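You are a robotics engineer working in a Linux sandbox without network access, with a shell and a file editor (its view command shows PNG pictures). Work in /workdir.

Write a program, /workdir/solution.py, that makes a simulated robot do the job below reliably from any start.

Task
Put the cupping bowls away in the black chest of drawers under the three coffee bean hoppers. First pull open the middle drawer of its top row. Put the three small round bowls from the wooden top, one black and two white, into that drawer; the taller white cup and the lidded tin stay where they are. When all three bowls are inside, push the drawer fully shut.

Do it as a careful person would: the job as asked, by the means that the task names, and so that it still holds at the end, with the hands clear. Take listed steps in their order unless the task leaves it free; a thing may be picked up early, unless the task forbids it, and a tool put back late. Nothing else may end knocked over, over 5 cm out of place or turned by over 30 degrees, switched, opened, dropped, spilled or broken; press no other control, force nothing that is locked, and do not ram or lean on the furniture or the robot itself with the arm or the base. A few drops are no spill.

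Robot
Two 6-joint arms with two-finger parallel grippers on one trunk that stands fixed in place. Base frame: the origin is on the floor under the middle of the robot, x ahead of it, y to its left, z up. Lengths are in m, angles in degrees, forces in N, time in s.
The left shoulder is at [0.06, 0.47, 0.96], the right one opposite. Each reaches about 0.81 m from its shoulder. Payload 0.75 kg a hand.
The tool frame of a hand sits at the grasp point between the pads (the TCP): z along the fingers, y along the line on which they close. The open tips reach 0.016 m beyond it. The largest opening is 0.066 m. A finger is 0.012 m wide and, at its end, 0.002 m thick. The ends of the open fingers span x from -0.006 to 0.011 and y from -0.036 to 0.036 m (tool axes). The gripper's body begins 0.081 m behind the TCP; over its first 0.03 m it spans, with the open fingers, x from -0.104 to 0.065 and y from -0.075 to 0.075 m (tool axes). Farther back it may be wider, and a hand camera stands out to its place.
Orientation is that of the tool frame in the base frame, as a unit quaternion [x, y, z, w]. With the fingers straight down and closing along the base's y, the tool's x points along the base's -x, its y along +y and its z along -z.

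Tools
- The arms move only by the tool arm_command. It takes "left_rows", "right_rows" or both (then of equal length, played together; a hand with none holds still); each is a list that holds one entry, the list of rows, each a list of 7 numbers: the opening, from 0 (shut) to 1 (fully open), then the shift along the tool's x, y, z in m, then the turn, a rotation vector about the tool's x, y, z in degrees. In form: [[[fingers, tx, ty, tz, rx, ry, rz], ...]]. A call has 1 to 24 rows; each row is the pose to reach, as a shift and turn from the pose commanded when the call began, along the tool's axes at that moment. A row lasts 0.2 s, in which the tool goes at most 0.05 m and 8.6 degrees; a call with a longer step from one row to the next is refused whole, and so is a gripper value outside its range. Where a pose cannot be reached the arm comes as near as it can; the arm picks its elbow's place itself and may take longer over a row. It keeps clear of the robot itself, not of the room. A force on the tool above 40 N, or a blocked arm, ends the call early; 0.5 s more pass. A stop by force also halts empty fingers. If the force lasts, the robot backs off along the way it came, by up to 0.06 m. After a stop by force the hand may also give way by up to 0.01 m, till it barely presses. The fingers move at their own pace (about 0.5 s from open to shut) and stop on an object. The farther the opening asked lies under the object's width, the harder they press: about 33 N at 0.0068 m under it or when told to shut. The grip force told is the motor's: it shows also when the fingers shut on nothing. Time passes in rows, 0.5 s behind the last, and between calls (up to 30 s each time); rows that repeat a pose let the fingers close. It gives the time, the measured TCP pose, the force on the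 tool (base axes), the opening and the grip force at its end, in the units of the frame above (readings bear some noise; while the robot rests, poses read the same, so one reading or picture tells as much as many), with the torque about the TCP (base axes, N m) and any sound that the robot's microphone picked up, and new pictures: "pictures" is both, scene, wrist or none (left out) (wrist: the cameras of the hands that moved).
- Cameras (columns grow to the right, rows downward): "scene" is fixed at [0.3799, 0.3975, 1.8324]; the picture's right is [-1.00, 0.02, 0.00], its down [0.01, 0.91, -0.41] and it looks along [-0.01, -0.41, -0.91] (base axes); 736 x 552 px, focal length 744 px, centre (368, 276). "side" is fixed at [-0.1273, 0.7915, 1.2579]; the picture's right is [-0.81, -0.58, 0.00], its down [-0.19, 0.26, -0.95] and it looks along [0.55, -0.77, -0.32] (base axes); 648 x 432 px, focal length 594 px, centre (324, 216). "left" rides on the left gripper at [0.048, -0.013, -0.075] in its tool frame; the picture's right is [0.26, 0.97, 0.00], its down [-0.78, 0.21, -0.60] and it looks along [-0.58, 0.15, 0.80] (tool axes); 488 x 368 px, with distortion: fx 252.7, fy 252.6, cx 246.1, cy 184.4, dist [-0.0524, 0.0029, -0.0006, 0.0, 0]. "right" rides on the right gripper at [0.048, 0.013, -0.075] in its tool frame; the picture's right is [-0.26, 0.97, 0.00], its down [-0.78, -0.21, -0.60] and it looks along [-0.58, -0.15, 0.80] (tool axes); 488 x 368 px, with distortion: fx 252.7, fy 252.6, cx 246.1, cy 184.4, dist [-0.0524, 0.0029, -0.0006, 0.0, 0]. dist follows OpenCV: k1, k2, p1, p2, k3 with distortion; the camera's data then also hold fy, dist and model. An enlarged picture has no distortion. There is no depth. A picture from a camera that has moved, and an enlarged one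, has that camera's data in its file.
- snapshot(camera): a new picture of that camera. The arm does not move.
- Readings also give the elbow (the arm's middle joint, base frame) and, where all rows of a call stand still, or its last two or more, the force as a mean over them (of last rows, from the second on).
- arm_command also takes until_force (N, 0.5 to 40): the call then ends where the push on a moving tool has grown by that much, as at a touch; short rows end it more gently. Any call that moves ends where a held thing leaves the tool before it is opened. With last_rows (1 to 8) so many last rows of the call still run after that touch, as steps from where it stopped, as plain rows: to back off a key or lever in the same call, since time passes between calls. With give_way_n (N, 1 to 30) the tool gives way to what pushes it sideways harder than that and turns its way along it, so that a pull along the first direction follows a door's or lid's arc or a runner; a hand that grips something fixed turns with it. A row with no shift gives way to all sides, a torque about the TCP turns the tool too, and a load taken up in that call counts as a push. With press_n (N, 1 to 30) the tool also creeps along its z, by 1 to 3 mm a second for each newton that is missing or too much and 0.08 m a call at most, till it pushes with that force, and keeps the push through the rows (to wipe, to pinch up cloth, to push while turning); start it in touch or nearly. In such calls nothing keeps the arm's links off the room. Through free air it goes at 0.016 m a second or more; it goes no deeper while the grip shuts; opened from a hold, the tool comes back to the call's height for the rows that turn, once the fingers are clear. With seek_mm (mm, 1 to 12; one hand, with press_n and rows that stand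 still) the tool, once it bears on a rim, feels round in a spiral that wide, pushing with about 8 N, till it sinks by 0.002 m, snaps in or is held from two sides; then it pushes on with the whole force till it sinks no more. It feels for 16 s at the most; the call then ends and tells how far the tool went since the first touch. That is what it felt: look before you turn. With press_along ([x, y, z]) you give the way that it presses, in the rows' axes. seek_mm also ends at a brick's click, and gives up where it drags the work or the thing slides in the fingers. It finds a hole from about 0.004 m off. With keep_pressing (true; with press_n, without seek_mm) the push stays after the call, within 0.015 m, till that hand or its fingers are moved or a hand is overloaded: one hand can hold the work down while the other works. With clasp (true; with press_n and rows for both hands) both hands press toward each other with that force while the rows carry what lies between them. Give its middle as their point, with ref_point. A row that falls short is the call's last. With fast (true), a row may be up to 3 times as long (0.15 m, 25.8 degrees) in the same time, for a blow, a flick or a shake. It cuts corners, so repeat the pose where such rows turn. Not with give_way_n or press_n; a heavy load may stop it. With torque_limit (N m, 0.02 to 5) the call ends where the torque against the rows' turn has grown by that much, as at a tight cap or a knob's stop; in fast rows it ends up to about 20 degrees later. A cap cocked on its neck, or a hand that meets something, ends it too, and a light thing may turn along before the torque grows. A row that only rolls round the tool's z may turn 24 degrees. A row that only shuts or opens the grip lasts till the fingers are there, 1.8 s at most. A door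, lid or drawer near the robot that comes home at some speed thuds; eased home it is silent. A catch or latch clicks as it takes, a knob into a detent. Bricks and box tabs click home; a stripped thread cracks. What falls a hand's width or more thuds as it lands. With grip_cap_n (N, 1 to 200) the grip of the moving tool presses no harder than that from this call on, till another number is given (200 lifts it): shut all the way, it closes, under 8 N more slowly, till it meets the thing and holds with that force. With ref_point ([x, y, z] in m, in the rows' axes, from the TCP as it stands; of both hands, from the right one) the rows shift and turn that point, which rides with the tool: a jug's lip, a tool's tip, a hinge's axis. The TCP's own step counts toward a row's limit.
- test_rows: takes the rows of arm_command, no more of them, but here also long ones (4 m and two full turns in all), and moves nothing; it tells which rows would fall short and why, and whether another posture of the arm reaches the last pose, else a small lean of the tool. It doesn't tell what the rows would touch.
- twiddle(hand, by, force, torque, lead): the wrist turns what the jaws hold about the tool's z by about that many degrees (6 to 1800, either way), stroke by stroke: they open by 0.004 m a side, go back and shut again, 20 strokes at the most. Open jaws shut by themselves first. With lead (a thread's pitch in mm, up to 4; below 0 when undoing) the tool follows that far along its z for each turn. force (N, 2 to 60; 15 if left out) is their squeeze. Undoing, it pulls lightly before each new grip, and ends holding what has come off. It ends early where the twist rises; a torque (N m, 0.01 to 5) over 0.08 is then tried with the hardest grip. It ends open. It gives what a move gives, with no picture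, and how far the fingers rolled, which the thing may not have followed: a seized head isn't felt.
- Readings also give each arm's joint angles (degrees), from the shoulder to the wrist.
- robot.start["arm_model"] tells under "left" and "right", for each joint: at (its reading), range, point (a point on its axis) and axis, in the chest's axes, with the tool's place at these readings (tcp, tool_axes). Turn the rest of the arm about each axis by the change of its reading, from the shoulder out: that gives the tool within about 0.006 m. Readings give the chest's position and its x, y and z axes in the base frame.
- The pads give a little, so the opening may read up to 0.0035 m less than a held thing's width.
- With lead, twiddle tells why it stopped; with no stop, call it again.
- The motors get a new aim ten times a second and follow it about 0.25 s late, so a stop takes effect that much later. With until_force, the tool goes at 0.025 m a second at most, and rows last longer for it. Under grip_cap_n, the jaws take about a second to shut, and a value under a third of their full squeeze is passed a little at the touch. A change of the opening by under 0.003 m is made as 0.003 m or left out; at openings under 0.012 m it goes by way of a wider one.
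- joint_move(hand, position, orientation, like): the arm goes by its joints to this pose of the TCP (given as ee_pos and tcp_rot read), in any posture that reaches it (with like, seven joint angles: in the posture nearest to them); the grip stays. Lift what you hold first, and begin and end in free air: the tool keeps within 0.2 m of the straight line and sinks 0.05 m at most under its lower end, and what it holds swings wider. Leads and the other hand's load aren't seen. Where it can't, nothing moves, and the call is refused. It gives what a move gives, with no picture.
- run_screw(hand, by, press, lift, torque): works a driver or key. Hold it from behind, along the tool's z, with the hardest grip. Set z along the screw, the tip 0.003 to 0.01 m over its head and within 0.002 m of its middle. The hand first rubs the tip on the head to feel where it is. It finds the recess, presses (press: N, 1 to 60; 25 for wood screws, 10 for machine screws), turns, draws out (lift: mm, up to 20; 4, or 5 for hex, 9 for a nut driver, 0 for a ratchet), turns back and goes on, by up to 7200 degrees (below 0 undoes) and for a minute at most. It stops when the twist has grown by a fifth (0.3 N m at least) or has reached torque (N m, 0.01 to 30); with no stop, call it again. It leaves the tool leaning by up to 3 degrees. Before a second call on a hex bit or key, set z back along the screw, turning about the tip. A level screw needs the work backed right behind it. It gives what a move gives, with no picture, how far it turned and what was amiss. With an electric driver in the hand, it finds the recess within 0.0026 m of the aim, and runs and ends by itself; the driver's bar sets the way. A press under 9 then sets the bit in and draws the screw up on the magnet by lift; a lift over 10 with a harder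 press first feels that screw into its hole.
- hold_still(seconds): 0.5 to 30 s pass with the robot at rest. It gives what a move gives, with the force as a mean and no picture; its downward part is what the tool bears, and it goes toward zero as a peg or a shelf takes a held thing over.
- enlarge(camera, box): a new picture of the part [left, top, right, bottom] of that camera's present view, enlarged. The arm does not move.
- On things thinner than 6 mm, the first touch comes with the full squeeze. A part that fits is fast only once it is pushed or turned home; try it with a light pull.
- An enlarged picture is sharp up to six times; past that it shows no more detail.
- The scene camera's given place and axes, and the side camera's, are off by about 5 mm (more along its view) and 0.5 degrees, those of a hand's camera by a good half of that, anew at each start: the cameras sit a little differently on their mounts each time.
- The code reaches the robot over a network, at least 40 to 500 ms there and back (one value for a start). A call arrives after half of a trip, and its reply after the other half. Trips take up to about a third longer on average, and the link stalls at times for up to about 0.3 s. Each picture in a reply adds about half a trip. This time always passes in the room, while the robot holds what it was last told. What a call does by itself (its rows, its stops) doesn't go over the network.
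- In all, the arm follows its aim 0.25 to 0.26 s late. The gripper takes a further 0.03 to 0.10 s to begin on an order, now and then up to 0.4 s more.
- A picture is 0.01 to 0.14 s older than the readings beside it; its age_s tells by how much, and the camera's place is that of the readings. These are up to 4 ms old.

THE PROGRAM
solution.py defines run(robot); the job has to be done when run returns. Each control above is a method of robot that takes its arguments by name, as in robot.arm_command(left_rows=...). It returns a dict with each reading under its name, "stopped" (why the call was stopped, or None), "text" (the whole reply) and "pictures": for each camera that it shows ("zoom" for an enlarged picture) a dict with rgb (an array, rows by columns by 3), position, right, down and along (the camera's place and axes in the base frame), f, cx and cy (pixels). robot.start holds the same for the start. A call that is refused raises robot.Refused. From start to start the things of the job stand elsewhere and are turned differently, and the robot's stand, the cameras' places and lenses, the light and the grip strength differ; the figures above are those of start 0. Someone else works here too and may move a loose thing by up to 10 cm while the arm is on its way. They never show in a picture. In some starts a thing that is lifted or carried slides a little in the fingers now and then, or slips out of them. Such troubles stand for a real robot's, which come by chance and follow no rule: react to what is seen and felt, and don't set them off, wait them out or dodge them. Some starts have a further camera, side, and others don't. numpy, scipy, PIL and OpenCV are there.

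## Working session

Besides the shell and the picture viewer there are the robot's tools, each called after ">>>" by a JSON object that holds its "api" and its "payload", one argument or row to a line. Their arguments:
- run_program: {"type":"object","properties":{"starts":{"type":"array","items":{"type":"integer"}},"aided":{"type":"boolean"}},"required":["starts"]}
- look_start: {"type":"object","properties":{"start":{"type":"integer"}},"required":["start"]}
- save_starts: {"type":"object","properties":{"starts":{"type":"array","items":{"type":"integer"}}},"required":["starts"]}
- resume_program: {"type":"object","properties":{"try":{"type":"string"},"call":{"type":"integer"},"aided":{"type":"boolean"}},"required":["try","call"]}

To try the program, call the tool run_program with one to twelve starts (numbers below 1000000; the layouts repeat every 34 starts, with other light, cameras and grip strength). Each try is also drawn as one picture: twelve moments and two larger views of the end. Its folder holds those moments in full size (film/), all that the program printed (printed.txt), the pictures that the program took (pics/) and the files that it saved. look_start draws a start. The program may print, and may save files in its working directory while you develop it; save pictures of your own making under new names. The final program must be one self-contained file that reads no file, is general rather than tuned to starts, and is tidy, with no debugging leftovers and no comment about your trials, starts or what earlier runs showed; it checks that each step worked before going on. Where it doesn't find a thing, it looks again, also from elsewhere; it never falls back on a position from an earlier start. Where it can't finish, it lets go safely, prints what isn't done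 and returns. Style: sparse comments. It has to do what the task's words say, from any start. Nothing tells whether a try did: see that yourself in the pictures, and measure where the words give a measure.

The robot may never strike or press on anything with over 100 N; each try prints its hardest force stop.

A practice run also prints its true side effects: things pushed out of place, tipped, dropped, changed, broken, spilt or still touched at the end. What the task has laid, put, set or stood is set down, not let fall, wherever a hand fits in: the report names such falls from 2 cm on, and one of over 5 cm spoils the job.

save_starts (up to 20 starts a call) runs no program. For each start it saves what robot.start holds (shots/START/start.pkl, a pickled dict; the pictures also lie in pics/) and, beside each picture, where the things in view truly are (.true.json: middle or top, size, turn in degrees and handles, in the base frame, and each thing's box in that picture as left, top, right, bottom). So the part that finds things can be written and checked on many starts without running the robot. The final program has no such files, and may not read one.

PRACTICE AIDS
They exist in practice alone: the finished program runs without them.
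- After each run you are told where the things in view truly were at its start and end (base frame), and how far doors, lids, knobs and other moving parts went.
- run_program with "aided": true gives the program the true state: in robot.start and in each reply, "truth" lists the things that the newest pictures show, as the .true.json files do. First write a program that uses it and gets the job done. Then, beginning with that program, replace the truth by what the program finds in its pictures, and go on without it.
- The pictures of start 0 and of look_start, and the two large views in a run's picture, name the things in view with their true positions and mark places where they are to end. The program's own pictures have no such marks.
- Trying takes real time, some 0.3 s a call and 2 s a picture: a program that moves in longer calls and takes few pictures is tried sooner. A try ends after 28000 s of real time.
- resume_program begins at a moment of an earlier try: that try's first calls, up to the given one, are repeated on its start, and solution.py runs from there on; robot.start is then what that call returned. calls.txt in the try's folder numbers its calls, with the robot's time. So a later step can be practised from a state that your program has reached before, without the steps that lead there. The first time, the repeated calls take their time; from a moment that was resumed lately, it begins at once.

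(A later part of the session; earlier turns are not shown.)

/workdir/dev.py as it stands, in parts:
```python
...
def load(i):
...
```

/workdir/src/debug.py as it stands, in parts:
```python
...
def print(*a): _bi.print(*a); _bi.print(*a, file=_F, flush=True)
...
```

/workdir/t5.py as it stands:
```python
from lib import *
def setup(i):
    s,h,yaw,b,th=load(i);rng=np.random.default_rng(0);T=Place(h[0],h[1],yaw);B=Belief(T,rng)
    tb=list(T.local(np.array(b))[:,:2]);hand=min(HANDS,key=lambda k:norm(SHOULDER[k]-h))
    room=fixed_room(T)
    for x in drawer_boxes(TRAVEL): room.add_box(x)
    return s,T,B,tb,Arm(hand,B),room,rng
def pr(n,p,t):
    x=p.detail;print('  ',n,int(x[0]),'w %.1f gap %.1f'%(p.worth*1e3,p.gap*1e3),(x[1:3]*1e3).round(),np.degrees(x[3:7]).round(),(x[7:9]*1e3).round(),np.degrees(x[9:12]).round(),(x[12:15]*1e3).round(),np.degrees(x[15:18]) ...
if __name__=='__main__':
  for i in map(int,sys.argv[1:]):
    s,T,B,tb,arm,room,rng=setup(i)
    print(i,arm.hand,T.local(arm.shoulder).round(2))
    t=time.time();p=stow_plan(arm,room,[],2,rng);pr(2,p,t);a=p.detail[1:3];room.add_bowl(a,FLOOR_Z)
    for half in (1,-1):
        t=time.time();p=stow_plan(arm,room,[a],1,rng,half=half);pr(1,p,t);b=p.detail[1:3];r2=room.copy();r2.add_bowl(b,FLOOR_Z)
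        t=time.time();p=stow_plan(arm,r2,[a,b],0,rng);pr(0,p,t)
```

```bash
cd /workdir && cat src/vision.py; cat src/debug.py; cat rep.sh
```

```text
# ---------------------------------------------------------------- pictures

class View:
    """A picture and the place of its camera."""

    def __init__(self, picture):
        self.p = np.array(picture["position"], float)
        self.R = Rotation.from_matrix(np.array([picture[k] for k in ("right", "down", "along")]).T).as_matrix()
        self.focal = np.array([picture["f"], picture.get("fy", picture["f"])])
        self.centre = np.array([picture["cx"], picture["cy"]]) - 0.5
        self.dist = picture.get("dist", np.zeros(5))
        self.image = cv2.GaussianBlur(picture["rgb"].astype(np.float32) + 14, (0, 0), 0.7)
        self.clear = np.pad(np.ones(np.array(self.image.shape[:2]) - 4, np.uint8), 2)

    def pixels(self, X):
        z = np.maximum(X[..., 2], 1e-4)
        x, y = X[..., 0] / z, X[..., 1] / z
        k1, k2, p1, p2, k3 = self.dist
        r = np.minimum(x * x + y * y, 4)
        gain = 1 + r * (k1 + r * (k2 + r * k3))
        flat = np.stack([x * gain + 2 * p1 * x * y + p2 * (r + 2 * x * x),
                         y * gain + 2 * p2 * x * y + p1 * (r + 2 * y * y)], -1)
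        return np.where((r < 4)[..., None], flat * self.focal + self.centre, -1e4)

    def project(self, points, change=np.zeros(6)):
        return self.pixels((points - self.p - change[:3]) @ (turn(change[3:]) @ self.R))

    def shows(self, pixels):
        at = np.rint(np.clip(pixels, 0, np.array(self.clear.shape[::-1]) - 1)).astype(int)
        return self.clear[at[..., 1], at[..., 0]] > 0

    def colours(self, pixels):
        return cv2.remap(self.image, pixels.astype(np.float32), None, cv2.INTER_LINEAR,
                         borderMode=cv2.BORDER_REPLICATE)

    def cover(self, points):
        X = (points - self.p) @ self.R
        if X[:, 2].max() > 0.02:
            X[:, 2] = np.maximum(X[:, 2], np.maximum(0.55 * norm(X[:, :2]), 0.005))
            hull = cv2.convexHull(self.pixels(X).astype(np.int32))
            cv2.fillConvexPoly(self.clear, hull, 0)
            cv2.polylines(self.clear, [hull], True, 0, 9)

    def without(self, things):
        view = copy(self)
        view.clear = self.clear.copy()
        for points in things:
            view.cover(points)
        return view


def hidden(eye, points, boxes):
    pace = (1 / (points - eye + 1e-9)).astype(np.float32)
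    blocked = np.zeros(pace.shape[:-1], bool)
    for box in np.reshape(boxes, (-1, 3, 2)) + [0.0012, -0.0012]:
        a, b = ((side - eye).astype(np.float32) * pace for side in box.T)
        enter, leave = np.minimum(a, b).max(-1), np.maximum(a, b).min(-1)
        blocked |= (enter < leave) & (enter < 1) & (leave > 0)
    return blocked


def post_box(centre, radius, z0, z1):
    return centre[0] - radius, centre[0] + radius, centre[1] - radius, centre[1] + radius, z0, z1


def solids(pulled):
    glass = [post_box((0.2, (plate[2] + plate[3]) / 2), 0.068, 1.17, 1.48) for plate in PLATES]
    floor = INSIDE[0] - pulled, FRONT_U, *INSIDE[2:4], FLOOR_Z - WALL, FLOOR_Z
    return [TOP, *carcass_boxes(), *PLATES, *hopper_boxes(), *glass, *drawer_boxes(pulled), floor]


class Edges:
    """Points on edges, their directions, the radius of a bar whose outline they are, and which ride on the drawer."""

    def __init__(self):
        self.rows = np.zeros((0, 8))

    def line(self, a, b, radius=0.0, rides=False):
        points = resample([a, b], 0.003)[1:-1]
        for r in {radius, -radius}:
            more = np.r_[unit(np.subtract(b, a)), r, rides]
            self.rows = np.vstack([self.rows, np.c_[points, np.tile(more, (len(points), 1))]])

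    def outline(self, box, z, sides="flbr", rides=False):
        u0, u1, v0, v1 = box[:4]
        corners = [(u0, v0, z), (u0, v1, z), (u1, v1, z), (u1, v0, z), (u0, v0, z)]
        for k in map("flbr".index, sides):
            self.line(corners[k], corners[k + 1], rides=rides)

    def circle(self, radius, z):
        along = ring(1, 0, 200)[:, [1, 0, 2]] * [-1, 1, 0]
        self.rows = np.vstack([self.rows, np.c_[ring(radius, z, 200), along, np.zeros((200, 2))]])
        return self


def chest_edges(pulled):
    edges = Edges()
    for box in [TOP] + PLATES:
        edges.outline(box, box[5])
        edges.outline(box, box[4])
    for v in (-COLUMN, 0, COLUMN):
        for z in (HANDLE_Z, HANDLE_Z - ROW):
            rides = v == 0 and z == HANDLE_Z
            edges.line((-pulled * rides, v - 0.05, z), (-pulled * rides, v + 0.05, z), 0.005, rides)
    if pulled > 0.03:
        shift = np.array([1, 1, 0, 0, 0, 0]) * pulled
        panel, inside = PANEL - shift, INSIDE - shift
        edges.outline(panel, panel[5], rides=True)
        edges.outline((panel[1], FRONT_U, inside[2] - WALL, inside[3] + WALL), inside[5], "flr", True)
        edges.outline(inside, inside[5], "lr", True)
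        edges.outline(inside, inside[4], "flr", True)
        for v in panel[2:4]:
            for u in panel[:2]:
                edges.line((u, v, panel[4]), (u, v, panel[5]), rides=True)
    return edges


def edge_peaks(view, pixels, normals, reach):
    """Places and strengths of the picture's edges along each normal."""
    line = pixels[:, None] + np.arange(-reach - 2, reach + 3)[:, None] * normals[:, None]
    along = (normals[:, ::-1] * [1, -1])[:, None]
    colour = sum(view.colours(line + k * along) for k in (-3, -1, 1, 3)) / 4
    slope = np.sqrt(((colour[:, 2:] - colour[:, :-2]) ** 2).mean(-1))
    a, b, c = slope[:, :-2], slope[:, 1:-1], slope[:, 2:]
    peak = (b > a) & (b >= c) & view.shows(line[:, 2:-2])
    where = np.arange(-reach, reach + 1) + peak * 0.5 * (a - c) / np.minimum(a - 2 * b + c, -1e-6)
    b = b / colour[:, 2:-2].mean(-1)
    grain = np.percentile(b, 30, axis=1)[:, None]
    return where, peak * np.maximum(b - grain - 0.01, 0) / (b + 0.06)


def best_shift(where, strength, J, spread, rng):
    """Annealed search for the change that brings most model points onto edges."""
    reach, count = where.shape[1] // 2, len(J)
    grid = np.arange(-reach, reach + 0.1, 0.5, dtype=np.float32)
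    strongest = np.argsort(-strength, axis=1)[:, None, :24]
    where, strength = (np.take_along_axis(np.float32(x[:, None]), strongest, 2) for x in (where, strength))
    gaps = (grid[:, None] - where) ** 2
    prior = np.linalg.inv(spread)
    herd = rng.multivariate_normal(np.zeros(len(spread)), spread, 3000)
    for blur in (4.0, 2.5, 1.3):
        pull = (strength * np.exp(gaps * np.float32(-0.5 / blur ** 2))).max(-1)
        pull[:, [0, -1]] = 0
        stir = np.linalg.inv(4 * prior + 6 * J.T @ J / count / blur ** 2)
        for _ in range(4):
            cells = np.clip(np.rint((herd @ J.T + reach) * 2).astype(int), 0, len(grid) - 1)
            value = 0.35 * pull[np.arange(count), cells].sum(1) - 0.5 * (herd @ prior * herd).sum(1)
            herd = herd[np.argsort(-value)[:80]]
            herd = np.vstack([herd, np.repeat(herd, 10, 0) + rng.multivariate_normal(herd[0] * 0, stir, 800)])
    return herd[0]


Match = namedtuple("Match", "change information score")


def align(view, edges, boxes, spread, rng):
    """The camera's shift and turn, and the drawer's slide, under which the edges fit the picture."""
    points, along, radius, rides = np.split(edges.rows, [3, 6, 7], axis=1)
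    points = points + radius * unit(np.cross(along, points - view.p))
    prior, change = np.linalg.inv(spread), np.zeros(7)

    def project(x, keep=slice(None), step=0.0):
        return view.project(points[keep] - rides[keep] * [x[6], 0, 0] + step * along[keep], x[:6])

    for reach in (None, 8, 4):
        pixels = project(change)
        keep = view.shows(pixels) & (norm(points - view.p) > 0.03)
        keep[keep] = ~hidden(view.p + change[:3], points[keep], boxes)
        run = np.cumsum(np.minimum(norm(np.diff(pixels, axis=0, prepend=pixels[:1])), 6))
        keep &= np.diff(run // max(6, keep.sum() // 200), prepend=0) > 0
        if keep.sum() < 10:
            return Match(np.zeros(7), np.zeros((7, 7)), 0.0)
        pixels = pixels[keep]
        normals = unit(project(change, keep, 1e-3) - pixels)[:, ::-1] * [1, -1]
        J = np.stack([((project(change + 1e-5 * e, keep) - pixels) * normals).sum(1) / 1e-5 for e in np.eye(7)], 1)
        wide = int(np.clip(3 * np.percentile(np.sqrt((J @ spread * J).sum(1)), 80), 8, 50))
        where, strength = edge_peaks(view, pixels, normals, reach or wide)
        step = np.zeros(7) if reach else best_shift(where, strength, J, spread, rng)
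        for _ in range(6):
            gap = where - (J @ step)[:, None]
            pull = strength * np.exp(-0.5 * (gap / 1.3) ** 2)
            nearest = np.arange(len(J)), pull.argmax(1)
            information = 0.5 * J.T @ (J * pull[nearest][:, None])
            step += np.linalg.solve(information + prior,
                                    0.5 * J.T @ (pull * gap)[nearest] - prior @ (change + step))
        change = change + step
    return Match(change, information, (pull[nearest] - 0.25).sum() - change @ prior @ change)


def level_grid(u0, u1, v0, v1, z, cell):
    return np.stack(np.broadcast_arrays(np.arange(u0, u1, cell)[:, None], np.arange(v0, v1, cell), z), -1)


def slopes(image):
    du, dv = (cv2.Sobel(image, cv2.CV_32F, k, 1 - k) / 4 for k in (0, 1))
    return [(a * b).mean(-1) for a, b in ((du, du), (du, dv), (dv, dv))]


def edge_map(tensor, angle, faint):
    c, s = float(np.cos(angle)), float(np.sin(angle))
    across = np.maximum(c * c * tensor[0] + 2 * c * s * tensor[1] + s * s * tensor[2], 0)
    across, along = np.sqrt(across), np.sqrt(np.maximum(tensor[0] + tensor[2] - across, 0))
    return cv2.dilate(np.maximum(across - 1.5 * along, 0) / (across + faint), np.ones((3, 3), np.uint8))


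def chest_guesses(view):
    """Places where the light wooden top with its darker plates fits a picture whose camera is in the base frame."""
    cell, guesses = 0.006, []
    grid = level_grid(0.0, 1.5, -1.3, 1.3, TOP_Z + 0.005, cell)
    lines = [(0, 1, TOP[0], TOP[2], TOP[3]), (1, 0, TOP[2], *TOP[:2])]
    for u0, _, v0, v1, _, _ in PLATES:
        lines += [(0, -1, u0, v0, v1), (1, -1, v0, u0, 0.24), (1, 1, v1, u0, 0.24)]
    red, green, blue = np.moveaxis(np.log(view.image), -1, 0)
    usual = np.median(green), np.median(red - blue)
    for yaw in rad(np.arange(-80, 81, 2)):
        pixels = view.project(grid @ rot(2, yaw).T)
        red, green, blue = np.moveaxis(cv2.blur(np.log(view.colours(pixels)), (3, 3)), -1, 0)
        shown = cv2.erode(view.shows(pixels).astype(np.float32), np.ones((7, 7), np.uint8))
        wood = np.clip(np.minimum(green - usual[0] + 0.1, 2 * (red - blue - usual[1] + 0.1)) / 0.2, 0, 1)
        hits = {}
        for axis in (0, 1):
            for sign in (1, -1):
                inner, outer = (np.roll([green, red - blue, wood], k * sign, axis + 1) for k in (-2, 2))
                hits[axis, sign] = np.clip((inner[0] - outer[0]) / 0.3, -1, 1) * inner[2]
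            hits[axis, 0] = np.clip(np.abs(inner[1] - outer[1]) / 0.15, 0, 1) * outer[2]
        total = 0
        for axis, sign, at, start, end in lines:
            size, middle = round((end - start) / cell), (start + end) / 2
            sums = cv2.boxFilter((hits[axis, sign] - 0.2) * shown, -1, (1, size) if axis else (size, 1),
                                 normalize=False)
            total = total + np.roll(sums, [-round(x / cell) for x in ((middle, at) if axis else (at, middle))], (0, 1))
        for _ in range(3):
            best = np.unravel_index(np.argmax(total[:-80]), total.shape)
            guesses.append((total[best], Place(*(rot(2, yaw) @ grid[best])[:2], yaw)))
            total[norm(grid - grid[best]) < 0.06] = 0
    kept = []
    for score, place in sorted(guesses, key=lambda guess: -guess[0]):
        if all(norm(place.origin - k.origin) > 0.06 or abs(place.yaw - k.yaw) > 0.15 for _, k in kept):
            kept.append((score, place))
    return kept[:4]


class Rims:
    """How well a level circle at one height fits the picture, for each place of its middle."""
    CELL, COUNT = 0.00125, 48

    def __init__(self, view, area, z, radii, boxes):
        margin = int(max(radii) / self.CELL) + 2
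        grid = level_grid(*(area[:4] + np.array([-1, 1, -1, 1]) * margin * self.CELL), z, self.CELL)
        pixels = view.project(grid)
        image = cv2.GaussianBlur(np.log(view.colours(pixels)), (0, 0), 0.6)
        open_to_eye = ~hidden(view.p, grid[::3, ::3], boxes)
        shown = view.shows(pixels) & open_to_eye.repeat(3, 0).repeat(3, 1)[:grid.shape[0], :grid.shape[1]]
        shown = cv2.erode(shown.astype(np.float32), np.ones((3, 3), np.uint8))
        tensor, hits, seen = slopes(image), 0, 0

        def shifted(values, du=0, dv=0):
            return values[margin + du:len(values) - margin + du, margin + dv:values.shape[1] - margin + dv]

        for angle in np.arange(self.COUNT // 2) * 2 * np.pi / self.COUNT:
            edge = edge_map(tensor, angle, 0.06) * shown
            for radius in np.r_[radii, np.negative(radii)]:
                step = np.rint(radius / self.CELL * np.array([np.cos(angle), np.sin(angle)])).astype(int)
                hits, seen = hits + shifted(edge, *step), seen + shifted(shown, *step)
        self.places = shifted(grid)[..., :2]
        self.score = cv2.GaussianBlur((hits - 0.3 * seen) / self.COUNT / len(radii), (0, 0), 0.8)

    def near(self, at, reach):
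        score = np.where(norm(self.places - at) < reach, self.score, -1)
        return float(score.max()), self.places[np.unravel_index(np.argmax(score), score.shape)]


def rounds_in(maps, least):
    """The middles of the circles on which the pictures agree, best first."""
    total = sum(cv2.dilate(rims.score, np.ones((7, 7), np.uint8)) + 0.1 * rims.score for rims in maps)
    places, rounds = maps[0].places, []
    while total.max() > least:
        rough = places[np.unravel_index(np.argmax(total), total.shape)]
        scores, spots = zip(*(rims.near(rough, 0.009) for rims in maps))
        rounds.append(np.average(spots, 0, np.maximum(scores, 1e-3) ** 2))
        total[norm(places - rough) < 0.078] = 0
    return rounds


class Belief:
    """Where the chest stands, how far each joint is off its reading and each camera off its mount."""
    PART = {"left": slice(3, 15), "right": slice(15, 27), "scene": slice(27, 39)}
    ARM = np.r_[rad([1.2, 2.0, 3.0, 3.0, 3.0, 3.5]), [0.003] * 3, rad([0.35] * 3)]
    SCENE = np.r_[[1.0] * 6, 0.008, 0.008, 0.009, rad([0.5] * 3)]
    PLAY = np.r_[[0.0015] * 3, rad([0.3] * 3)]

    def __init__(self, guess, rng):
        self.guess, self.rng, self.sights = guess, rng, []
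        self.prior = np.diag(1 / np.r_[0.012, 0.012, rad(1.2), self.ARM, self.ARM, self.SCENE] ** 2)
        usual = rad([0, 15, 90, 0, 75, 0])
        lever = (forward(0, usual + 1e-5 * np.eye(6))[0] - forward(0, usual)[0]) / 1e-5
        for hand in HANDS:
            joints = slice(self.PART[hand].start, self.PART[hand].start + 6)
            self.prior[joints, joints] += lever @ lever.T / 0.007 ** 2
        self.state, self.spread = np.zeros(len(self.prior)), np.linalg.inv(self.prior)

    @property
    def place(self):
        return self.guess.moved(self.state[:3])

    def offsets(self, hand):
        return self.state[self.PART[hand]][:6]

    def camera(self, name, q, given, state):
        p, R = given
        errors = state[self.PART[name]]
        if q is not None:
            (p0, R0), (p1, R1) = (forward(SHOULDER[name], x)[:2] for x in (q, q + errors[:6]))
            p, R = p1 + R1 @ R0.T @ (p - p0), R1 @ R0.T @ R
        place = self.guess.moved(state[:3])
        return place.local(p + R @ errors[6:9]), place.R.T @ R @ turn(errors[9:])

    def observe(self, view, name, q, pulls, slide=0.002, clutter=()):
        """Learns from the view and moves it into the furniture frame; gives the fit's score and the drawer's opening."""
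        given = view.p, view.R
        view.p, view.R = self.camera(name, q, given, self.state)
        poses = [self.camera(name, q, given, self.state + 1e-5 * e) for e in np.eye(len(self.state))]
        A = np.array([np.r_[p - view.p, turn_of(R @ view.R.T)] for p, R in poses]).T / 1e-5
        play = np.diag(self.PLAY ** 2) * (0.05 if q is None else 1)
        spread = np.eye(7) * slide ** 2
        spread[:6, :6] = 2 * (A @ self.spread @ A.T + play)
        match, pulled = max(((align(view, chest_edges(x), solids(x) + list(clutter), spread, self.rng), x)
                             for x in pulls), key=lambda pair: pair[0].score)
        if match.score > 8:
            loose = np.diag(1 / np.r_[[0.1] * 3, [0.5] * 3, slide] ** 2)
            doubt = np.linalg.inv(match.information / 4 + loose)[:6, :6] + play
            self.sights.append((A, A @ self.state + match.change[:6], np.linalg.inv(doubt)))
            self.refit()
            pulled += match.change[6]
        view.p, view.R = self.camera(name, q, given, self.state)
        return match.score, pulled

    def refit(self):
        A, seen, sure = map(np.array, zip(*self.sights))
        trust = np.ones(len(A))
        for _ in range(8):
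            weighted = np.swapaxes(A, 1, 2) @ sure * trust[:, None, None]
            self.spread = np.linalg.inv(self.prior + (weighted @ A).sum(0))
            self.state = self.spread @ (weighted @ seen[..., None]).sum(0)[:, 0]
            miss = seen - A @ self.state
            trust = 1 / (1 + np.einsum("ki,kij,kj->k", miss, sure, miss) / 15)


import pickle as _pk, time as _tm, functools as _ft, traceback as _tb
np.set_printoptions(linewidth=220, suppress=True, precision=3)
_LOG, _T = [], {'t': 0}
def _r(x, k=1e3): return np.round(np.asarray(x, float) * k).astype(int).tolist()
import resource as _rs, builtins as _bi
_F = open('log.txt', 'w')
def print(*a): _bi.print(*a); _bi.print(*a, file=_F, flush=True)
def _say(*a): _bi.print('%6.1f' % _T['t'], *a, file=_F, flush=True)
def _wrap(cls, name, after=None, before=None):
    f = getattr(cls, name) if cls else globals()[name]
    def g(*a, **k):
        if before: before(*a, **k)
        r = f(*a, **k)
        if after: after(r, *a, **k)
        return r
    setattr(cls, name, g) if cls else globals().__setitem__(name, g)
def _read(_, s, reply): _T['t'] = reply['t']; s.reply = reply
_wrap(Limb, 'read', _read)
def _follow(r, s, path, pace, free=True):
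    p, R = s.pose(s.q); P, Q = s.pose(np.array(path[-1]))
    _say('   mv', s.hand[0], 'at', _r(p), 'err', _r(p - P), _r(turn_of(R @ Q.T), 57.3), 'F', _r(s.belief.place.R.T @ s.force, 1), 'w', _r(s.width), 'lead', _r(s.aim - s.q, 573), r or '')
_wrap(Limb, 'follow', _follow)
_wrap(Limb, 'jaws', lambda r, s, o: _say('   jaws', o, 'w', round(s.width, 4)))
def _send(r, s, aims):
    if (len(aims) == 1 or _T.get('step') == 'unlatch') and _T.get('step') in ('unlatch', 'drive'): _say('   nudge at', _r(s.pose(s.q)[0], 1e4), 'aim', _r(s.pose(s.aim)[0], 1e4), 'F', _r(s.belief.place.R.T @ s.force, 1), r or '')
    if 'sound' in s.reply or 'heard' in s.reply['text']: _say('   SOUND', [l for l in s.reply['text'].split('\n') if 'sound' in l or 'heard' in l])
_wrap(Limb, 'send', _send)
_wrap(Limb, 'anchor', lambda r, s: _say('   anchor', s.hand, 'lead', _r(s.aim - s.q, 573), (s.aim == s.q).all() and 'REFUSED' or ''))
def _al(m, view, edges, boxes, *a):
    _T['gm'] = m
    if boxes and (_T.get('m') is None or m.score > _T['m'].score): _T['m'] = m
_wrap(None, 'align', _al)
_wrap(Belief, 'observe', before=lambda *a: _T.update(m=None))
def _look(v, s, limb=None, pulls=None, slide=0):
    m = _T['m']
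    _say('  look', len(_LOG), limb.hand if limb else 'scene', 'sc', round(m.score), 'chg', _r(m.change[:3]), _r(m.change[3:6], 573), 'pulled', _r(s.pulled), 'place', _r(s.belief.place.origin[:2]), round(np.degrees(s.belief.place.yaw), 1), 'off', _r(s.belief.offsets(limb.hand), 573) if limb else '')
    d = dict(v.__dict__); d['image'] = cv2.imencode('.jpg', np.clip(v.image - 14, 0, 255).astype(np.uint8), [1, 97])[1]; d['clear'] = np.packbits(v.clear)
    _LOG.append(dict(view=d, hand=limb and limb.hand, q=limb and limb.q, pose=limb and limb.pose(limb.q), width=limb and limb.width, grip=limb and limb.grip and dict(limb.grip.__dict__), pulled=s.pulled, bowls=list(s.bowls or []), stowed=list(s.stowed), tin=s.tin, place=(*s.belief.place.origin[:2], s.belief.place.yaw), step=_T.get('step')))
_wrap(Job, 'look', _look)
for _n in 'unlatch drive survey inspect_drawer park pull_handle shove measure_drawer order_front relay take set_down stow'.split():
    def _b(s, *a, n=_n, **k):
        _T['step'] = n; _say(n.upper(), *[x.hand if isinstance(x, Limb) else x for x in a if isinstance(x, (Limb, int, float))])
    _wrap(Job, _n, before=_b)
_wrap(Job, 'survey', lambda r, s, l: _say(' bowls', _r(s.bowls), 'tin', _r(s.tin), 'base', _r([s.belief.place.base(np.r_[b, 0])[:2] for b in s.bowls])))
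_wrap(Job, 'inspect_drawer', lambda r, s, e: _say(' stowed', _r(s.stowed)), lambda s, e: _say(' expected', _r(s.stowed)))
_wrap(None, 'rounds_in', lambda r, maps, least: _say('    rounds', [([round(m.near(x, .009)[0], 2) for m in maps], _r(x)) for x in r]))
def _near(r, s, at, reach):
    if reach > .01: _say('    near', round(r[0], 2), _r(r[1]), 'moved', _r(r[1] - at))
_wrap(Rims, 'near', _near)
_wrap(Job, 'check_grip', lambda m, s, l, v: _say('    grip sc', round(_T['gm'].score), 'tilt', _r(l.grip.tilt, 57.3), 'lean', _r(l.grip.lean, 57.3), 'centre', _r(l.grip.p @ l.grip.R)))
def _plan(name):
    def f(p, *a, **k): _say('  plan', name, 'w', _r(p.worth), 'gap', _r(p.gap), np.round(p.detail[:9], 2).tolist())
    return f
for _n in 'stow_plan pull_plan shove_plan viewpoint'.split(): _wrap(None, _n, _plan(_n))
_wrap(Job, 'drive', lambda r, *a: _say('  drive ->', r))
_wrap(None, 'relay_hop', lambda r, *a: _say('  hop', r))
def _route(r, arm, room, start, goal, opening, rng, grip=None):
    pts = arm.shape(opening) if grip is None else np.vstack([arm.shape(opening), grip.points])
    _say('   route', 'ends', _r(arm.clearance(room, np.array([start, goal]), pts)), 'none' if r is None else ('gap', _r(arm.clearance(room, r, pts).min()), 'len', _r(norm(np.diff(arm.pose(r)[0], axis=0)).sum())), _r(goal, 57.3))
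_wrap(None, 'route', _route)
_run = run
def run(robot):
    t = _tm.process_time()
    try: _run(robot)
    except Exception: print(_tb.format_exc())
    _pk.dump(_LOG, open('log.pkl', 'wb'))
    print('cpu', round(_tm.process_time() - t), 'looks', len(_LOG), 'MB', _rs.getrusage(_rs.RUSAGE_SELF).ru_maxrss // 1024)
# short digest of a try
for d in "$@"; do echo "== $d"; grep -E "Trying|Not done|Done|While|Traceback|Error|SOUND|hop|tin \[|stowed \[|drive ->|halt|short by|stopped|REFUSED|cpu|none" runs/$d/log.txt | sed 's/ base.*//' | cut -c1-130; done
```

```bash
cd /workdir && sed -n 1,200p runs/018_start114/log.txt | cut -c1-220 | awk '$1>=25 && $1<=125' | head -120
```

```text
  25.2    mv r at [86, -249, 1159] err [0, -2, 1] [0, 0, 0] F [-11, 1, -11] w 66 lead [-2, 5, -11, 6, 3, 0] 
  25.2   look 2 right sc 47 chg [5, -4, 0] [0, 4, -1] pulled 0 place [401, -418] -45.0 off [-1, 3, -11, 16, 14, -22]
  25.2     rounds [([0.49, 0.55], [75, -281]), ([0.29, 0.31], [59, -404]), ([0.31, 0.05], [191, -423])]
  25.2     rounds [([0.35, 0.11], [293, -389])]
  25.2  bowls [[75, -281], [59, -404], [191, -423]] tin [293, -389] base [[256, -669], [158, -746], [238, -852]]
  25.2 PULL_HANDLE
  25.2   plan pull_plan w 97 gap 16 [-1.0, 0.02, 1.05, -0.54, -0.24, -0.13, 0.22]
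  25.2    route ends [35, 35] ('gap', 12, 'len', 620) [46, 43, 95, -49, 91, -137]
  37.5    mv r at [-67, 72, 826] err [0, 1, -2] [0, 0, 0] F [0, -11, 6] w 40 lead [1, -2, -4, -5, -4, -4] 
  37.5   look 3 right sc 27 chg [-4, -3, 0] [-4, 8, -1] pulled 0 place [402, -419] -44.9 off [-1, 1, -4, 18, 10, -25]
  39.0    mv r at [-67, 71, 823] err [0, 0, -5] [-1, 0, 0] F [-1, 10, -4] w 40 lead [-1, -16, 3, -5, 0, 1] 
  40.0    mv r at [-66, 69, 824] err [1, -2, -4] [-1, 0, 0] F [-1, 11, -8] w 40 lead [-1, -23, 2, -3, 3, 3] 
  41.0    mv r at [-68, 69, 826] err [-1, -2, -1] [0, 0, 0] F [0, 1, -9] w 40 lead [1, -25, -5, -1, 2, 3] 
  43.0    mv r at [-29, 46, 807] err [0, 1, 1] [0, 0, 0] F [0, 7, -2] w 40 lead [-2, -9, -1, -2, -1, 2] 
  43.0   look 4 right sc 27 chg [0, -1, 1] [-2, 4, -1] pulled 0 place [402, -419] -44.9 off [-2, -1, -2, 18, 9, -26]
  44.6    mv r at [-31, 42, 806] err [-1, -3, -1] [0, 0, -1] F [0, -11, 6] w 40 lead [0, -1, -8, 2, 3, -2] 
  45.7    mv r at [-30, 46, 805] err [0, 0, -1] [0, 0, 0] F [-2, -10, 6] w 40 lead [0, -2, -6, -4, 0, -3] 
  47.7    mv r at [0, 26, 788] err [0, 1, -1] [0, 0, 0] F [0, 5, 4] w 40 lead [-2, -2, 0, -2, 1, 0] 
  49.3    jaws 0.0 w 0.007
  49.3 UNLATCH
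  50.4    nudge at [15, 258, 7888] aim [-12, 260, 7899] F [4, 1, 5] 
  51.4    nudge at [8, 260, 7891] aim [-45, 259, 7900] F [7, 2, 4] 
  52.5    nudge at [2, 261, 7891] aim [-78, 259, 7900] F [11, 5, 2] 
  53.5    nudge at [-4, 259, 7889] aim [-110, 259, 7900] F [15, 4, 2] 
  54.5    nudge at [-20, 260, 7892] aim [-143, 259, 7900] F [16, 4, 2] 
  55.5    nudge at [-91, 260, 7890] aim [-176, 259, 7900] F [11, 5, 1] 
  55.5 DRIVE -1
  61.0    mv r at [-208, 25, 787] err [-6, 0, -2] [0, 0, 0] F [8, -8, 5] w 7 lead [4, -2, -5, 6, 6, -5] 
  64.6    mv r at [-208, 25, 787] err [10, 0, -2] [-1, -1, 0] F [16, -15, 2] w 7 lead [12, -8, -7, 15, 5, -2] 
  65.6    nudge at [-2078, 250, 7871] aim [-2235, 274, 7919] F [20, -16, 2] 
  65.6   drive -> False
  66.7    anchor right lead [-1, -14, -3, 1, 1, -1] 
  68.1    jaws 0.4 w 0.0269
  70.7    mv r at [-229, 47, 825] err [-1, 1, 0] [0, 0, 0] F [-3, 10, -9] w 27 lead [0, -25, 2, -4, 4, -3] 
  70.7 MEASURE_DRAWER 0.2076935895655825
  70.7   plan viewpoint w 995 gap 35 [0.75, 0.23, 1.48, -0.72, 1.94, -1.56]
  70.7    route ends [20, 35] ('gap', 20, 'len', 319) [43, 13, 85, -41, 111, -89]
  75.7    mv r at [-78, 44, 1069] err [-1, -3, 2] [0, 0, 0] F [-1, 2, -6] w 66 lead [-3, -17, -11, -5, 0, 2] 
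  75.7   look 5 right sc 89 chg [-2, 0, 5] [4, 0, 2] pulled 212 place [402, -419] -44.9 off [-1, 1, -4, 18, 9, -25]
  75.7 SHOVE -1
  75.7   plan shove_plan w 15 gap 27 [2.85, 0.51, 0.0, -0.0, 0.0, -0.0, -0.0, 0.83, 0.01]
  75.7    route ends [35, 31] ('gap', 31, 'len', 186) [8, 10, 118, 22, 72, -120]
  82.5    mv r at [-92, -1, 888] err [1, -1, -1] [0, 0, 1] F [9, 11, -4] w 0 lead [-2, -19, 0, 5, 0, 2] 
  82.5   look 6 right sc 17 chg [2, -2, 1] [-2, 3, -2] pulled 212 place [402, -419] -45.0 off [-1, 1, -3, 18, 9, -23]
  84.0    mv r at [-93, 0, 889] err [-1, 0, 0] [0, 0, 0] F [2, 1, -8] w 0 lead [1, -19, -9, 4, 1, 4] 
  86.0    mv r at [-119, 2, 841] err [0, 2, -1] [0, 0, 0] F [2, 1, 6] w 0 lead [1, -3, 1, 2, 2, -1] 
  86.0 DRIVE -1
  87.2    mv r at [-124, -1, 840] err [0, -1, -1] [0, 0, 0] F [6, 10, -6] w 0 lead [3, -21, 0, 0, 2, 3] 
  89.8    mv r at [-139, 0, 843] err [0, 0, 2] [0, 0, 0] F [8, 11, -4] w 0 lead [4, -19, 2, 3, -2, 1] 
  90.8    nudge at [-1394, -4, 8431] aim [-1429, 31, 8514] F [11, 8, -5] 
  91.8    nudge at [-1395, -4, 8432] aim [-1459, 31, 8514] F [16, 8, -5] 
  92.8    nudge at [-1397, -4, 8433] aim [-1488, 30, 8514] F [20, 8, -5] 
  92.8   drive -> True
  95.4    mv r at [-81, -2, 892] err [2, -1, 1] [0, 0, 0] F [-1, 1, -9] w 0 lead [-1, -16, -10, 0, 4, 0] 
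  95.4 MEASURE_DRAWER 0.21820516557732197 0.218
  95.4   plan viewpoint w 974 gap 35 [0.46, -0.83, 2.33, -0.16, 0.92, -2.43]
  95.4    route ends [28, 35] ('gap', 28, 'len', 192) [26, -47, 134, -9, 53, -139]
 100.5    mv r at [-107, -52, 1077] err [-1, -2, 1] [0, 0, 0] F [4, 7, 7] w 66 lead [1, -12, 2, -2, -5, -2] 
 100.5   look 7 right sc 55 chg [-6, 0, 8] [-3, -7, 0] pulled 216 place [403, -419] -44.9 off [-1, 3, -6, 18, 10, -24]
 100.5 SURVEY right
 100.5   look 8 scene sc 62 chg [0, -4, 2] [2, 1, 0] pulled 210 place [403, -419] -44.9 off 
 100.5   plan viewpoint w 782 gap 35 [-0.31, -0.75, 1.99, -0.54, 1.27, -1.95]
 100.5    route ends [35, 35] ('gap', 35, 'len', 273) [-18, -43, 114, -31, 73, -112]
 109.2    mv r at [40, -256, 1180] err [-3, -1, 2] [1, 0, 0] F [-4, -4, -10] w 66 lead [2, 4, -10, -8, 5, 8] 
 109.2   look 9 right sc 74 chg [0, 1, -3] [-4, 4, 0] pulled 210 place [403, -419] -44.9 off [-2, 2, -4, 17, 9, -25]
 109.2     rounds [([0.49, 0.29], [76, -281]), ([0.29, 0.34], [60, -406]), ([0.32, 0.18], [192, -422])]
 109.2     rounds [([0.36, 0.0], [292, -389])]
 109.2  bowls [[76, -281], [60, -406], [192, -422]] tin [292, -389] base [[258, -671], [159, -749], [240, -853]]
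 109.2   plan stow_plan w 7 gap 11 [-1.0, 0.01, -0.01, 0.09, 0.8, 0.23, 0.01, -0.01, -0.01]
 109.2 TAKE right 0 -1.0 0.799172710623927
 109.2    route ends [35, 35] ('gap', 35, 'len', 165) [-83, -37, 143, 47, 72, -109]
 119.9    mv r at [21, -271, 1015] err [-1, 2, -2] [0, 1, 1] F [1, 2, 4] w 40 lead [-5, 0, 3, 8, 2, 2] 
 119.9   look 10 right sc 66 chg [-1, 0, 1] [-1, 2, -2] pulled 210 place [403, -419] -44.9 off [-2, 2, -3, 17, 8, -25]
 119.9     near 0.51 [77, -281] moved [1, 0]
 122.6    mv r at [33, -264, 987] err [0, 0, 0] [0, 0, 0] F [-2, -1, 7] w 40 lead [1, 0, 3, 7, -4, -1] 
 122.6   look 11 right sc 46 chg [-1, 1, 0] [-1, 2, -2] pulled 210 place [402, -419] -44.9 off [-2, 2, -2, 17, 8, -25]
 122.6     near 0.41 [78, -280] moved [1, 1]
```

```bash
cd /workdir && ls runs/018_start114 runs/018_start114/film; ls runs/018_start114/pics | head -40; cat lg.py; cat lib.py | head -60
```

```text
runs/018_start114:
calls.txt
film
film.png
log.pkl
log.txt
pics
printed.txt
solution.py

runs/018_start114/film:
00_0s.png
01_17s.png
02_45s.png
03_61s.png
04_90s.png
05_109s.png
06_146s.png
07_171s.png
08_224s.png
09_254s.png
10_311s.png
11_365s.png
000_left.json
000_left.png
000_right.json
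000_right.png
000_scene.json
000_scene.png
000_side.json
000_side.png
006_scene.json
006_scene.png
008_right.json
008_right.png
010_scene.json
010_scene.png
013_right.json
013_right.png
017_right.json
017_right.png
023_right.json
023_right.png
047_right.json
047_right.png
050_right.json
050_right.png
062_right.json
062_right.png
064_scene.json
064_scene.png
067_right.json
067_right.png
070_right.json
070_right.png
072_right.json
072_right.png
077_right.json
077_right.png
080_right.json
080_right.png
083_right.json
083_right.png
from lib import *
def views(run):
    L=pickle.load(open(f'/workdir/runs/{run}/log.pkl','rb'))
    for e in L:
        v=View.__new__(View);d=e['view'];v.__dict__.update(d)
        v.image=cv2.imdecode(d['image'],1).astype(np.float32)+14
        v.clear=np.unpackbits(d['clear'])[:v.image.shape[0]*v.image.shape[1]].reshape(v.image.shape[:2]).copy()
        e['v']=v
    return L
import os,sys,pickle,time
os.environ.setdefault('OMP_NUM_THREADS','1');os.environ.setdefault('OPENBLAS_NUM_THREADS','1')
for _f in ['core','vision','plan','task']:
    if os.path.exists(f'/workdir/src/{_f}.py'): exec(compile(open(f'/workdir/src/{_f}.py').read(),f'/workdir/src/{_f}.py','exec'))
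from dev import load,tile
np.set_printoptions(linewidth=200,suppress=True)
STARTS=sorted(int(d) for d in os.listdir('/workdir/shots'))
def qread(r,h): return rad(r[h+'_joint angles'])[[0,1,3,4,5,6]]*([-1,1,1,-1,1,-1] if h=='left' else 1)
def draw(view,edges=None,boxes=None,rounds=(),txt='',sc=1.,z=.96):
    im=(255*np.clip((view.image-14)/255.,0,1)**.7).astype(np.uint8);im[view.clear==0]//=2
    im=cv2.resize(im,None,fx=sc,fy=sc,interpolation=cv2.INTER_CUBIC)
    def dots(P,c):
        uv=view.project(P)
        for x,y in (uv[view.shows(uv)]+.5)*sc: cv2.circle(im,(int(x),int(y)),1,c,-1)
    if edges is not None:
        P=edges.rows[::4,:3];dots(P[~hidden(view.p,P,boxes)],(0,255,0))
    for r in rounds:
        dots(ring(BOWL_R,z,24)+[*r.at,0],(255,0,0));x,y=view.project(np.r_[r.at,z])*sc
        cv2.putText(im,f'{r.score:.2f}/{r.shown:.1f}/{r.spot:.1f}',(int(np.clip(x-50,0,2000)),int(np.clip(y,10,2000))),0,.45,(0,0,255),2)
    cv2.putText(im,txt,(4,im.shape[0]-6),0,.55,(255,255,0),2);return im
```

```bash
cd /workdir && for d in runs/017_* runs/018_*; do echo -n "$d "; grep -E "look .* pulled" $d/log.txt | awk '{for(i=1;i<=NF;i++) if($i=="pulled"){p=$(i+1); pl=$(i+3)" "$(i+4)" "$(i+5)}; if(p>100) a[n++]=p} END{s=0; for(k=0;k<n;k++) s+=a[k]; printf "%s mean pulled %.1f\n", pl, n? s/n:0}'; done
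```

```text
runs/017_start105  mean pulled 0.0
runs/017_start106  mean pulled 0.0
runs/017_start108  mean pulled 0.0
runs/017_start109  mean pulled 0.0
runs/017_start110  mean pulled 0.0
runs/017_start111  mean pulled 0.0
runs/017_start112  mean pulled 0.0
runs/017_start113  mean pulled 0.0
runs/017_start116  mean pulled 0.0
runs/017_start121  mean pulled 0.0
runs/017_start126  mean pulled 0.0
runs/017_start5  mean pulled 0.0
runs/018_start108 [438, 235] 0.1 mean pulled 213.7
runs/018_start114 [401, -421] -44.9 mean pulled 209.6
runs/018_start115 [619, -276] -44.4 mean pulled 216.7
runs/018_start117 [545, -207] -45.0 mean pulled 217.3
runs/018_start118 [542, -282] -45.0 mean pulled 217.2
runs/018_start119 [543, -208] -44.7 mean pulled 216.5
runs/018_start120 [468, -349] -44.5 mean pulled 216.5
runs/018_start122 [550, -280] -44.7 mean pulled 218.0
runs/018_start123 [538, -208] -45.0 mean pulled 217.4
runs/018_start124 [396, -426] -45.5 mean pulled 209.9grep: runs/017_start105/log.txt: No such file or directory
grep: runs/017_start106/log.txt: No such file or directory
grep: runs/017_start108/log.txt: No such file or directory
grep: runs/017_start109/log.txt: No such file or directory
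grep: runs/017_start110/log.txt: No such file or directory
grep: runs/017_start111/log.txt: No such file or directory
grep: runs/017_start112/log.txt: No such file or directory
grep: runs/017_start113/log.txt: No such file or directory
grep: runs/017_start116/log.txt: No such file or directory
grep: runs/017_start121/log.txt: No such file or directory
grep: runs/017_start126/log.txt: No such file or directory
grep: runs/017_start5/log.txt: No such file or directory
```

View /workdir/runs/018_start114/film/05_109s.png

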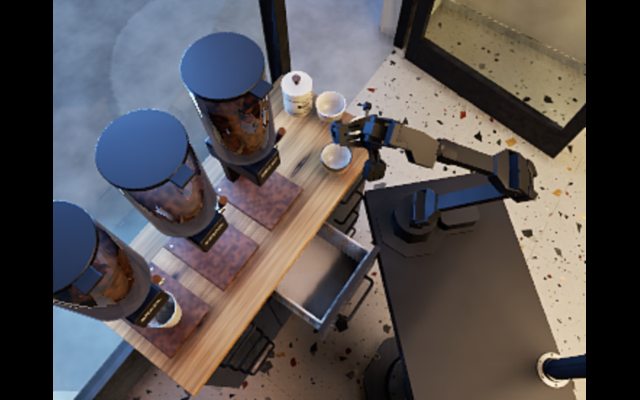

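View /workdir/runs/018_start114/pics/064_scene.png

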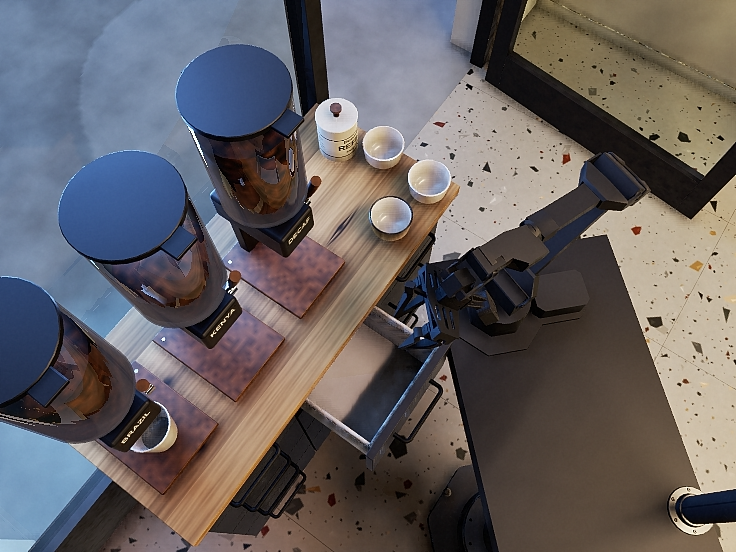

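```bash
cd /workdir && ls shots/12 shots/12/* | head -30; python3 -c "
import json,glob
f=glob.glob('shots/12/**/*scene*.true.json',recursive=True)[0]
print(json.dumps(json.load(open(f)))[:2500])"; cat dev.py | head -60; cat t7.py
```

```text
shots/12/start.pkl

shots/12:
pics
start.pkl

shots/12/pics:
000_left.json
000_left.png
000_left.true.json
000_right.json
000_right.png
000_right.true.json
000_scene.json
000_scene.png
000_scene.true.json
000_side.json
000_side.png
000_side.true.json
{"time_s": 0.0, "things": [{"name": "top spare lid drawer", "centre": [0.501, -0.522, 0.754], "handles": [[0.403, -0.424, 0.789]], "moves": "slides", "axis": [-0.71, 0.71, 0.0], "now": 0.0, "shut_open": [0.0, 0.218], "box": [291, 303, 374, 396]}, {"name": "cupping bowl", "centre": [0.158, -0.75, 0.93], "size": [0.094, 0.089, 0.06], "yaw": -109.0, "tilt": 0, "foot_top_z": [0.9, 0.96], "box": [421, 163, 463, 206]}, {"name": "cupping bowl", "centre": [0.258, -0.674, 0.93], "size": [0.094, 0.089, 0.06], "yaw": -41.0, "tilt": 0, "foot_top_z": [0.9, 0.96], "box": [379, 195, 422, 239]}, {"name": "cupping bowl", "centre": [0.24, -0.856, 0.93], "size": [0.094, 0.089, 0.06], "yaw": 45.0, "tilt": 0, "foot_top_z": [0.9, 0.96], "box": [381, 125, 422, 168]}, {"name": "locker door nine", "centre": [0.582, 0.369, 1.208], "handles": [[0.607, 0.303, 1.208]], "moves": "turns", "axis": [0.0, 0.0, -1.0], "pivot": [0.51, 0.435, 1.095], "now": 0.0, "shut_open": [0.0, 95.0]}, {"name": "locker door thirteen", "centre": [0.582, 0.369, 0.982], "handles": [[0.607, 0.303, 0.982]], "moves": "turns", "axis": [0.0, 0.0, -1.0], "pivot": [0.51, 0.435, 0.87], "now": 0.0, "shut_open": [0.0, 95.0]}, {"name": "decaf bean bin lever", "centre": [0.423, -0.63, 1.166], "handles": [[0.413, -0.62, 1.208]], "moves": "turns", "axis":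 [-0.71, -0.71, 0.0], "pivot": [0.434, -0.641, 1.125], "now": -0.0, "shut_open": [0.0, 50.0], "box": [314, 173, 332, 199]}, {"name": "kenya bean bin lever", "centre": [0.572, -0.482, 1.166], "handles": [[0.561, -0.471, 1.208]], "moves": "turns", "axis": [-0.71, -0.71, 0.0], "pivot": [0.583, -0.492, 1.125], "now": -0.0, "shut_open": [0.0, 50.0], "box": [231, 257, 245, 279]}, {"name": "locker door five", "centre": [0.582, 0.369, 1.432], "handles": [[0.607, 0.303, 1.432]], "moves": "turns", "axis": [0.0, 0.0, -1.0], "pivot": [0.51, 0.435, 1.32], "now": 0.0, "shut_open": [0.0, 95.0]}, {"name": "locker door seventeen", "centre": [0.582, 0.369, 0.758], "handles": [[0.607, 0.303, 0.758]], "moves": "turns", "axis": [0.0, 0.0, -1.0], "pivot": [0.51, 0.435, 0.645], "now": 0.0, "shut_open": [0.0, 95.0]}, {"name": "locker door ten", "centre": [0.724, 0.227, 1.208], "handles": [[0.748, 0.161, 1.208]], "moves": "turns", "axis": [0.0, 0.0, -1.0], "pivot": [0.651, 0.294, 1.095], "now": 0.0, "shut_open": [0.0, 95.0]}, {"name": "locker door fourteen", "centre": [0.724, 0.227, 0.982], "handles": [[0.748, 0.161, 0.982]], "moves": "turns", "axis": [0.0, 0.0, -1.0], "pivot": [0.651, 0.294, 0.87
import pickle,json,glob,os,numpy as np,cv2
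def load(i):
    s=pickle.load(open(f'shots/{i}/start.pkl','rb'))
    th={}
    for f in glob.glob(f'shots/{i}/pics/*.true.json'):
        for t in json.load(open(f))['things']:
            th[(t['name'],tuple(t['centre']))]=t
    d=[t for t in th.values() if 'spare lid' in t['name']][0]
    b=[t for t in th.values() if 'bowl' in t['name']]
    a=-np.array(d['axis']); yaw=np.arctan2(a[1],a[0])
    return s,np.array(d['handles'][0]),yaw,[np.array(x['centre']) for x in b],list(th.values())
def Rz(a): return np.array([[np.cos(a),-np.sin(a),0],[np.sin(a),np.cos(a),0],[0,0,1]])
def proj(p,P):
    P=np.asarray(P,float)-p['position']
    z=P@np.asarray(p['along']); x=P@np.asarray(p['right'])/z; y=P@np.asarray(p['down'])/z
    if 'dist' in p:
        k1,k2,p1,p2,k3=p['dist']; r=x*x+y*y; g=1+k1*r+k2*r*r+k3*r**3
        x,y=x*g+2*p1*x*y+p2*(r+2*x*x),y*g+p1*(r+2*y*y)+2*p2*x*y
    uv=np.stack([p['f']*x+p['cx'],p.get('fy',p['f'])*y+p['cy']],-1)
    uv[z<0.01]=-1e4
    return uv
def rect(p,h,yaw,z,u=(-0.3,0.5),v=(-0.6,0.6),res=0.002):
    U,V=np.meshgrid(np.arange(u[1],u[0],-res),np.arange(v[1],v[0],-res),indexing='ij')
    P=np.stack([U,V,U*0],-1)@Rz(yaw).T+[h[0],h[1],z]
    uv=proj(p,P).astype(np.float32)-0.5
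    return cv2.remap(p['rgb'],uv[...,0],uv[...,1],cv2.INTER_LINEAR)
def pic(path):
    p=json.load(open(path[:-4]+'.json')); p={k:(np.array(v) if isinstance(v,list) else v) for k,v in p.items()}
    p['rgb']=cv2.imread(path)[:,:,::-1].copy(); return p
def plane(p,o,ax,ay,xr,yr,res,grid=0.05,gam=.6):
    X,Y=np.meshgrid(np.arange(xr[0],xr[1],res),np.arange(yr[1],yr[0],-res))
    P=np.asarray(o)+X[...,None]*np.asarray(ax)+Y[...,None]*np.asarray(ay)
    uv=proj(p,P).astype(np.float32)-0.5
    im=cv2.remap(p['rgb'],uv[...,0],uv[...,1],cv2.INTER_CUBIC)
    im=(255*(im/255.)**gam).astype(np.uint8);ov=im.copy()
    for x in np.arange(np.ceil(xr[0]/grid)*grid,xr[1],grid):
        c=int(round((x-xr[0])/res));cv2.line(ov,(c,0),(c,im.shape[0]),(0,255,0),1);cv2.putText(im,f'{x:.2f}',(c+2,12),0,.4,(255,0,0),1);cv2.putText(ov,f'{x:.2f}',(c+2,12),0,.4,(255,0,0),1)
    for y in np.arange(np.ceil(yr[0]/grid)*grid,yr[1],grid):
        c=int(round((yr[1]-y)/res));cv2.line(ov,(0,c),(im.shape[1],c),(0,255,0),1);cv2.putText(im,f'{y:.2f}',(2,c-2),0,.4,(255,0,0),1);cv2.putText(ov,f'{y:.2f}',(2,c-2),0,.4,(255,0,0),1)
    return cv2.addWeighted(im,.6,ov,.4,0)
def tile(ims,cols,out):
    H=max(i.shape[0] for i in ims);W=max(i.shape[1] for i in ims)
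    ims=[np.pad(i,((0,H-i.shape[0]),(0,W-i.shape[1]),(0,0))) for i in ims]
    while len(ims)%cols: ims.append(ims[0]*0)
    cv2.imwrite(out,np.vstack([np.hstack(ims[i:i+cols]) for i in range(0,len(ims),cols)])[:,:,::-1])
from t5 import *
for i in map(int,sys.argv[1:]):
    s,h,yaw,b,th=load(i);rng=np.random.default_rng(0);T=Place(h[0],h[1],yaw);B=Belief(T,rng)
    hand=min(HANDS,key=lambda k:norm(SHOULDER[k]-h));arm=Arm(hand,B);room=fixed_room(T)
    room.add_box((*TOP[:4],.9,.96));room.add_box((PLATES[0][0], *TOP[1:3], PLATES[0][2], TOP_Z, KNOB_Z))
    drawer=Room()
    for x in [*drawer_boxes(0),handle_box(0)]: drawer.add_box(x)
    t=time.time();p=pull_plan(arm,room,drawer,0,rng);x=p.detail
    print(i,hand,T.local(arm.shoulder).round(2),'pull gap %.1f'%(p.gap*1e3),x[0],round(x[1]*1e3),np.degrees(x[2:6]).round(),round(x[6]*1e3),np.degrees(p.path[[2,-2]]).round().tolist(),'%.1f'%(time.time()-t))
    pulled=min(x[6],TRAVEL)
    def sh(pulled,way):
        t=time.time();p=shove_plan(arm,room,drawer,pulled,way,rng);x=p.detail
        print('    shove',way,'gap %.1f'%(p.gap*1e3),np.degrees(x[:6]).round(),(x[6:]*1e3).round(),np.degrees(p.path[[2,-3]]).round().tolist(),'%.1f'%(time.time()-t),flush=True);return pulled-way*x[8]
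    if pulled<TRAVEL-.003: sh(pulled,-1)
    pulled=sh(TRAVEL,1)
    if pulled>.002: sh(pulled,1)
import resource;print("MB",resource.getrusage(0).ru_maxrss//1024)
```

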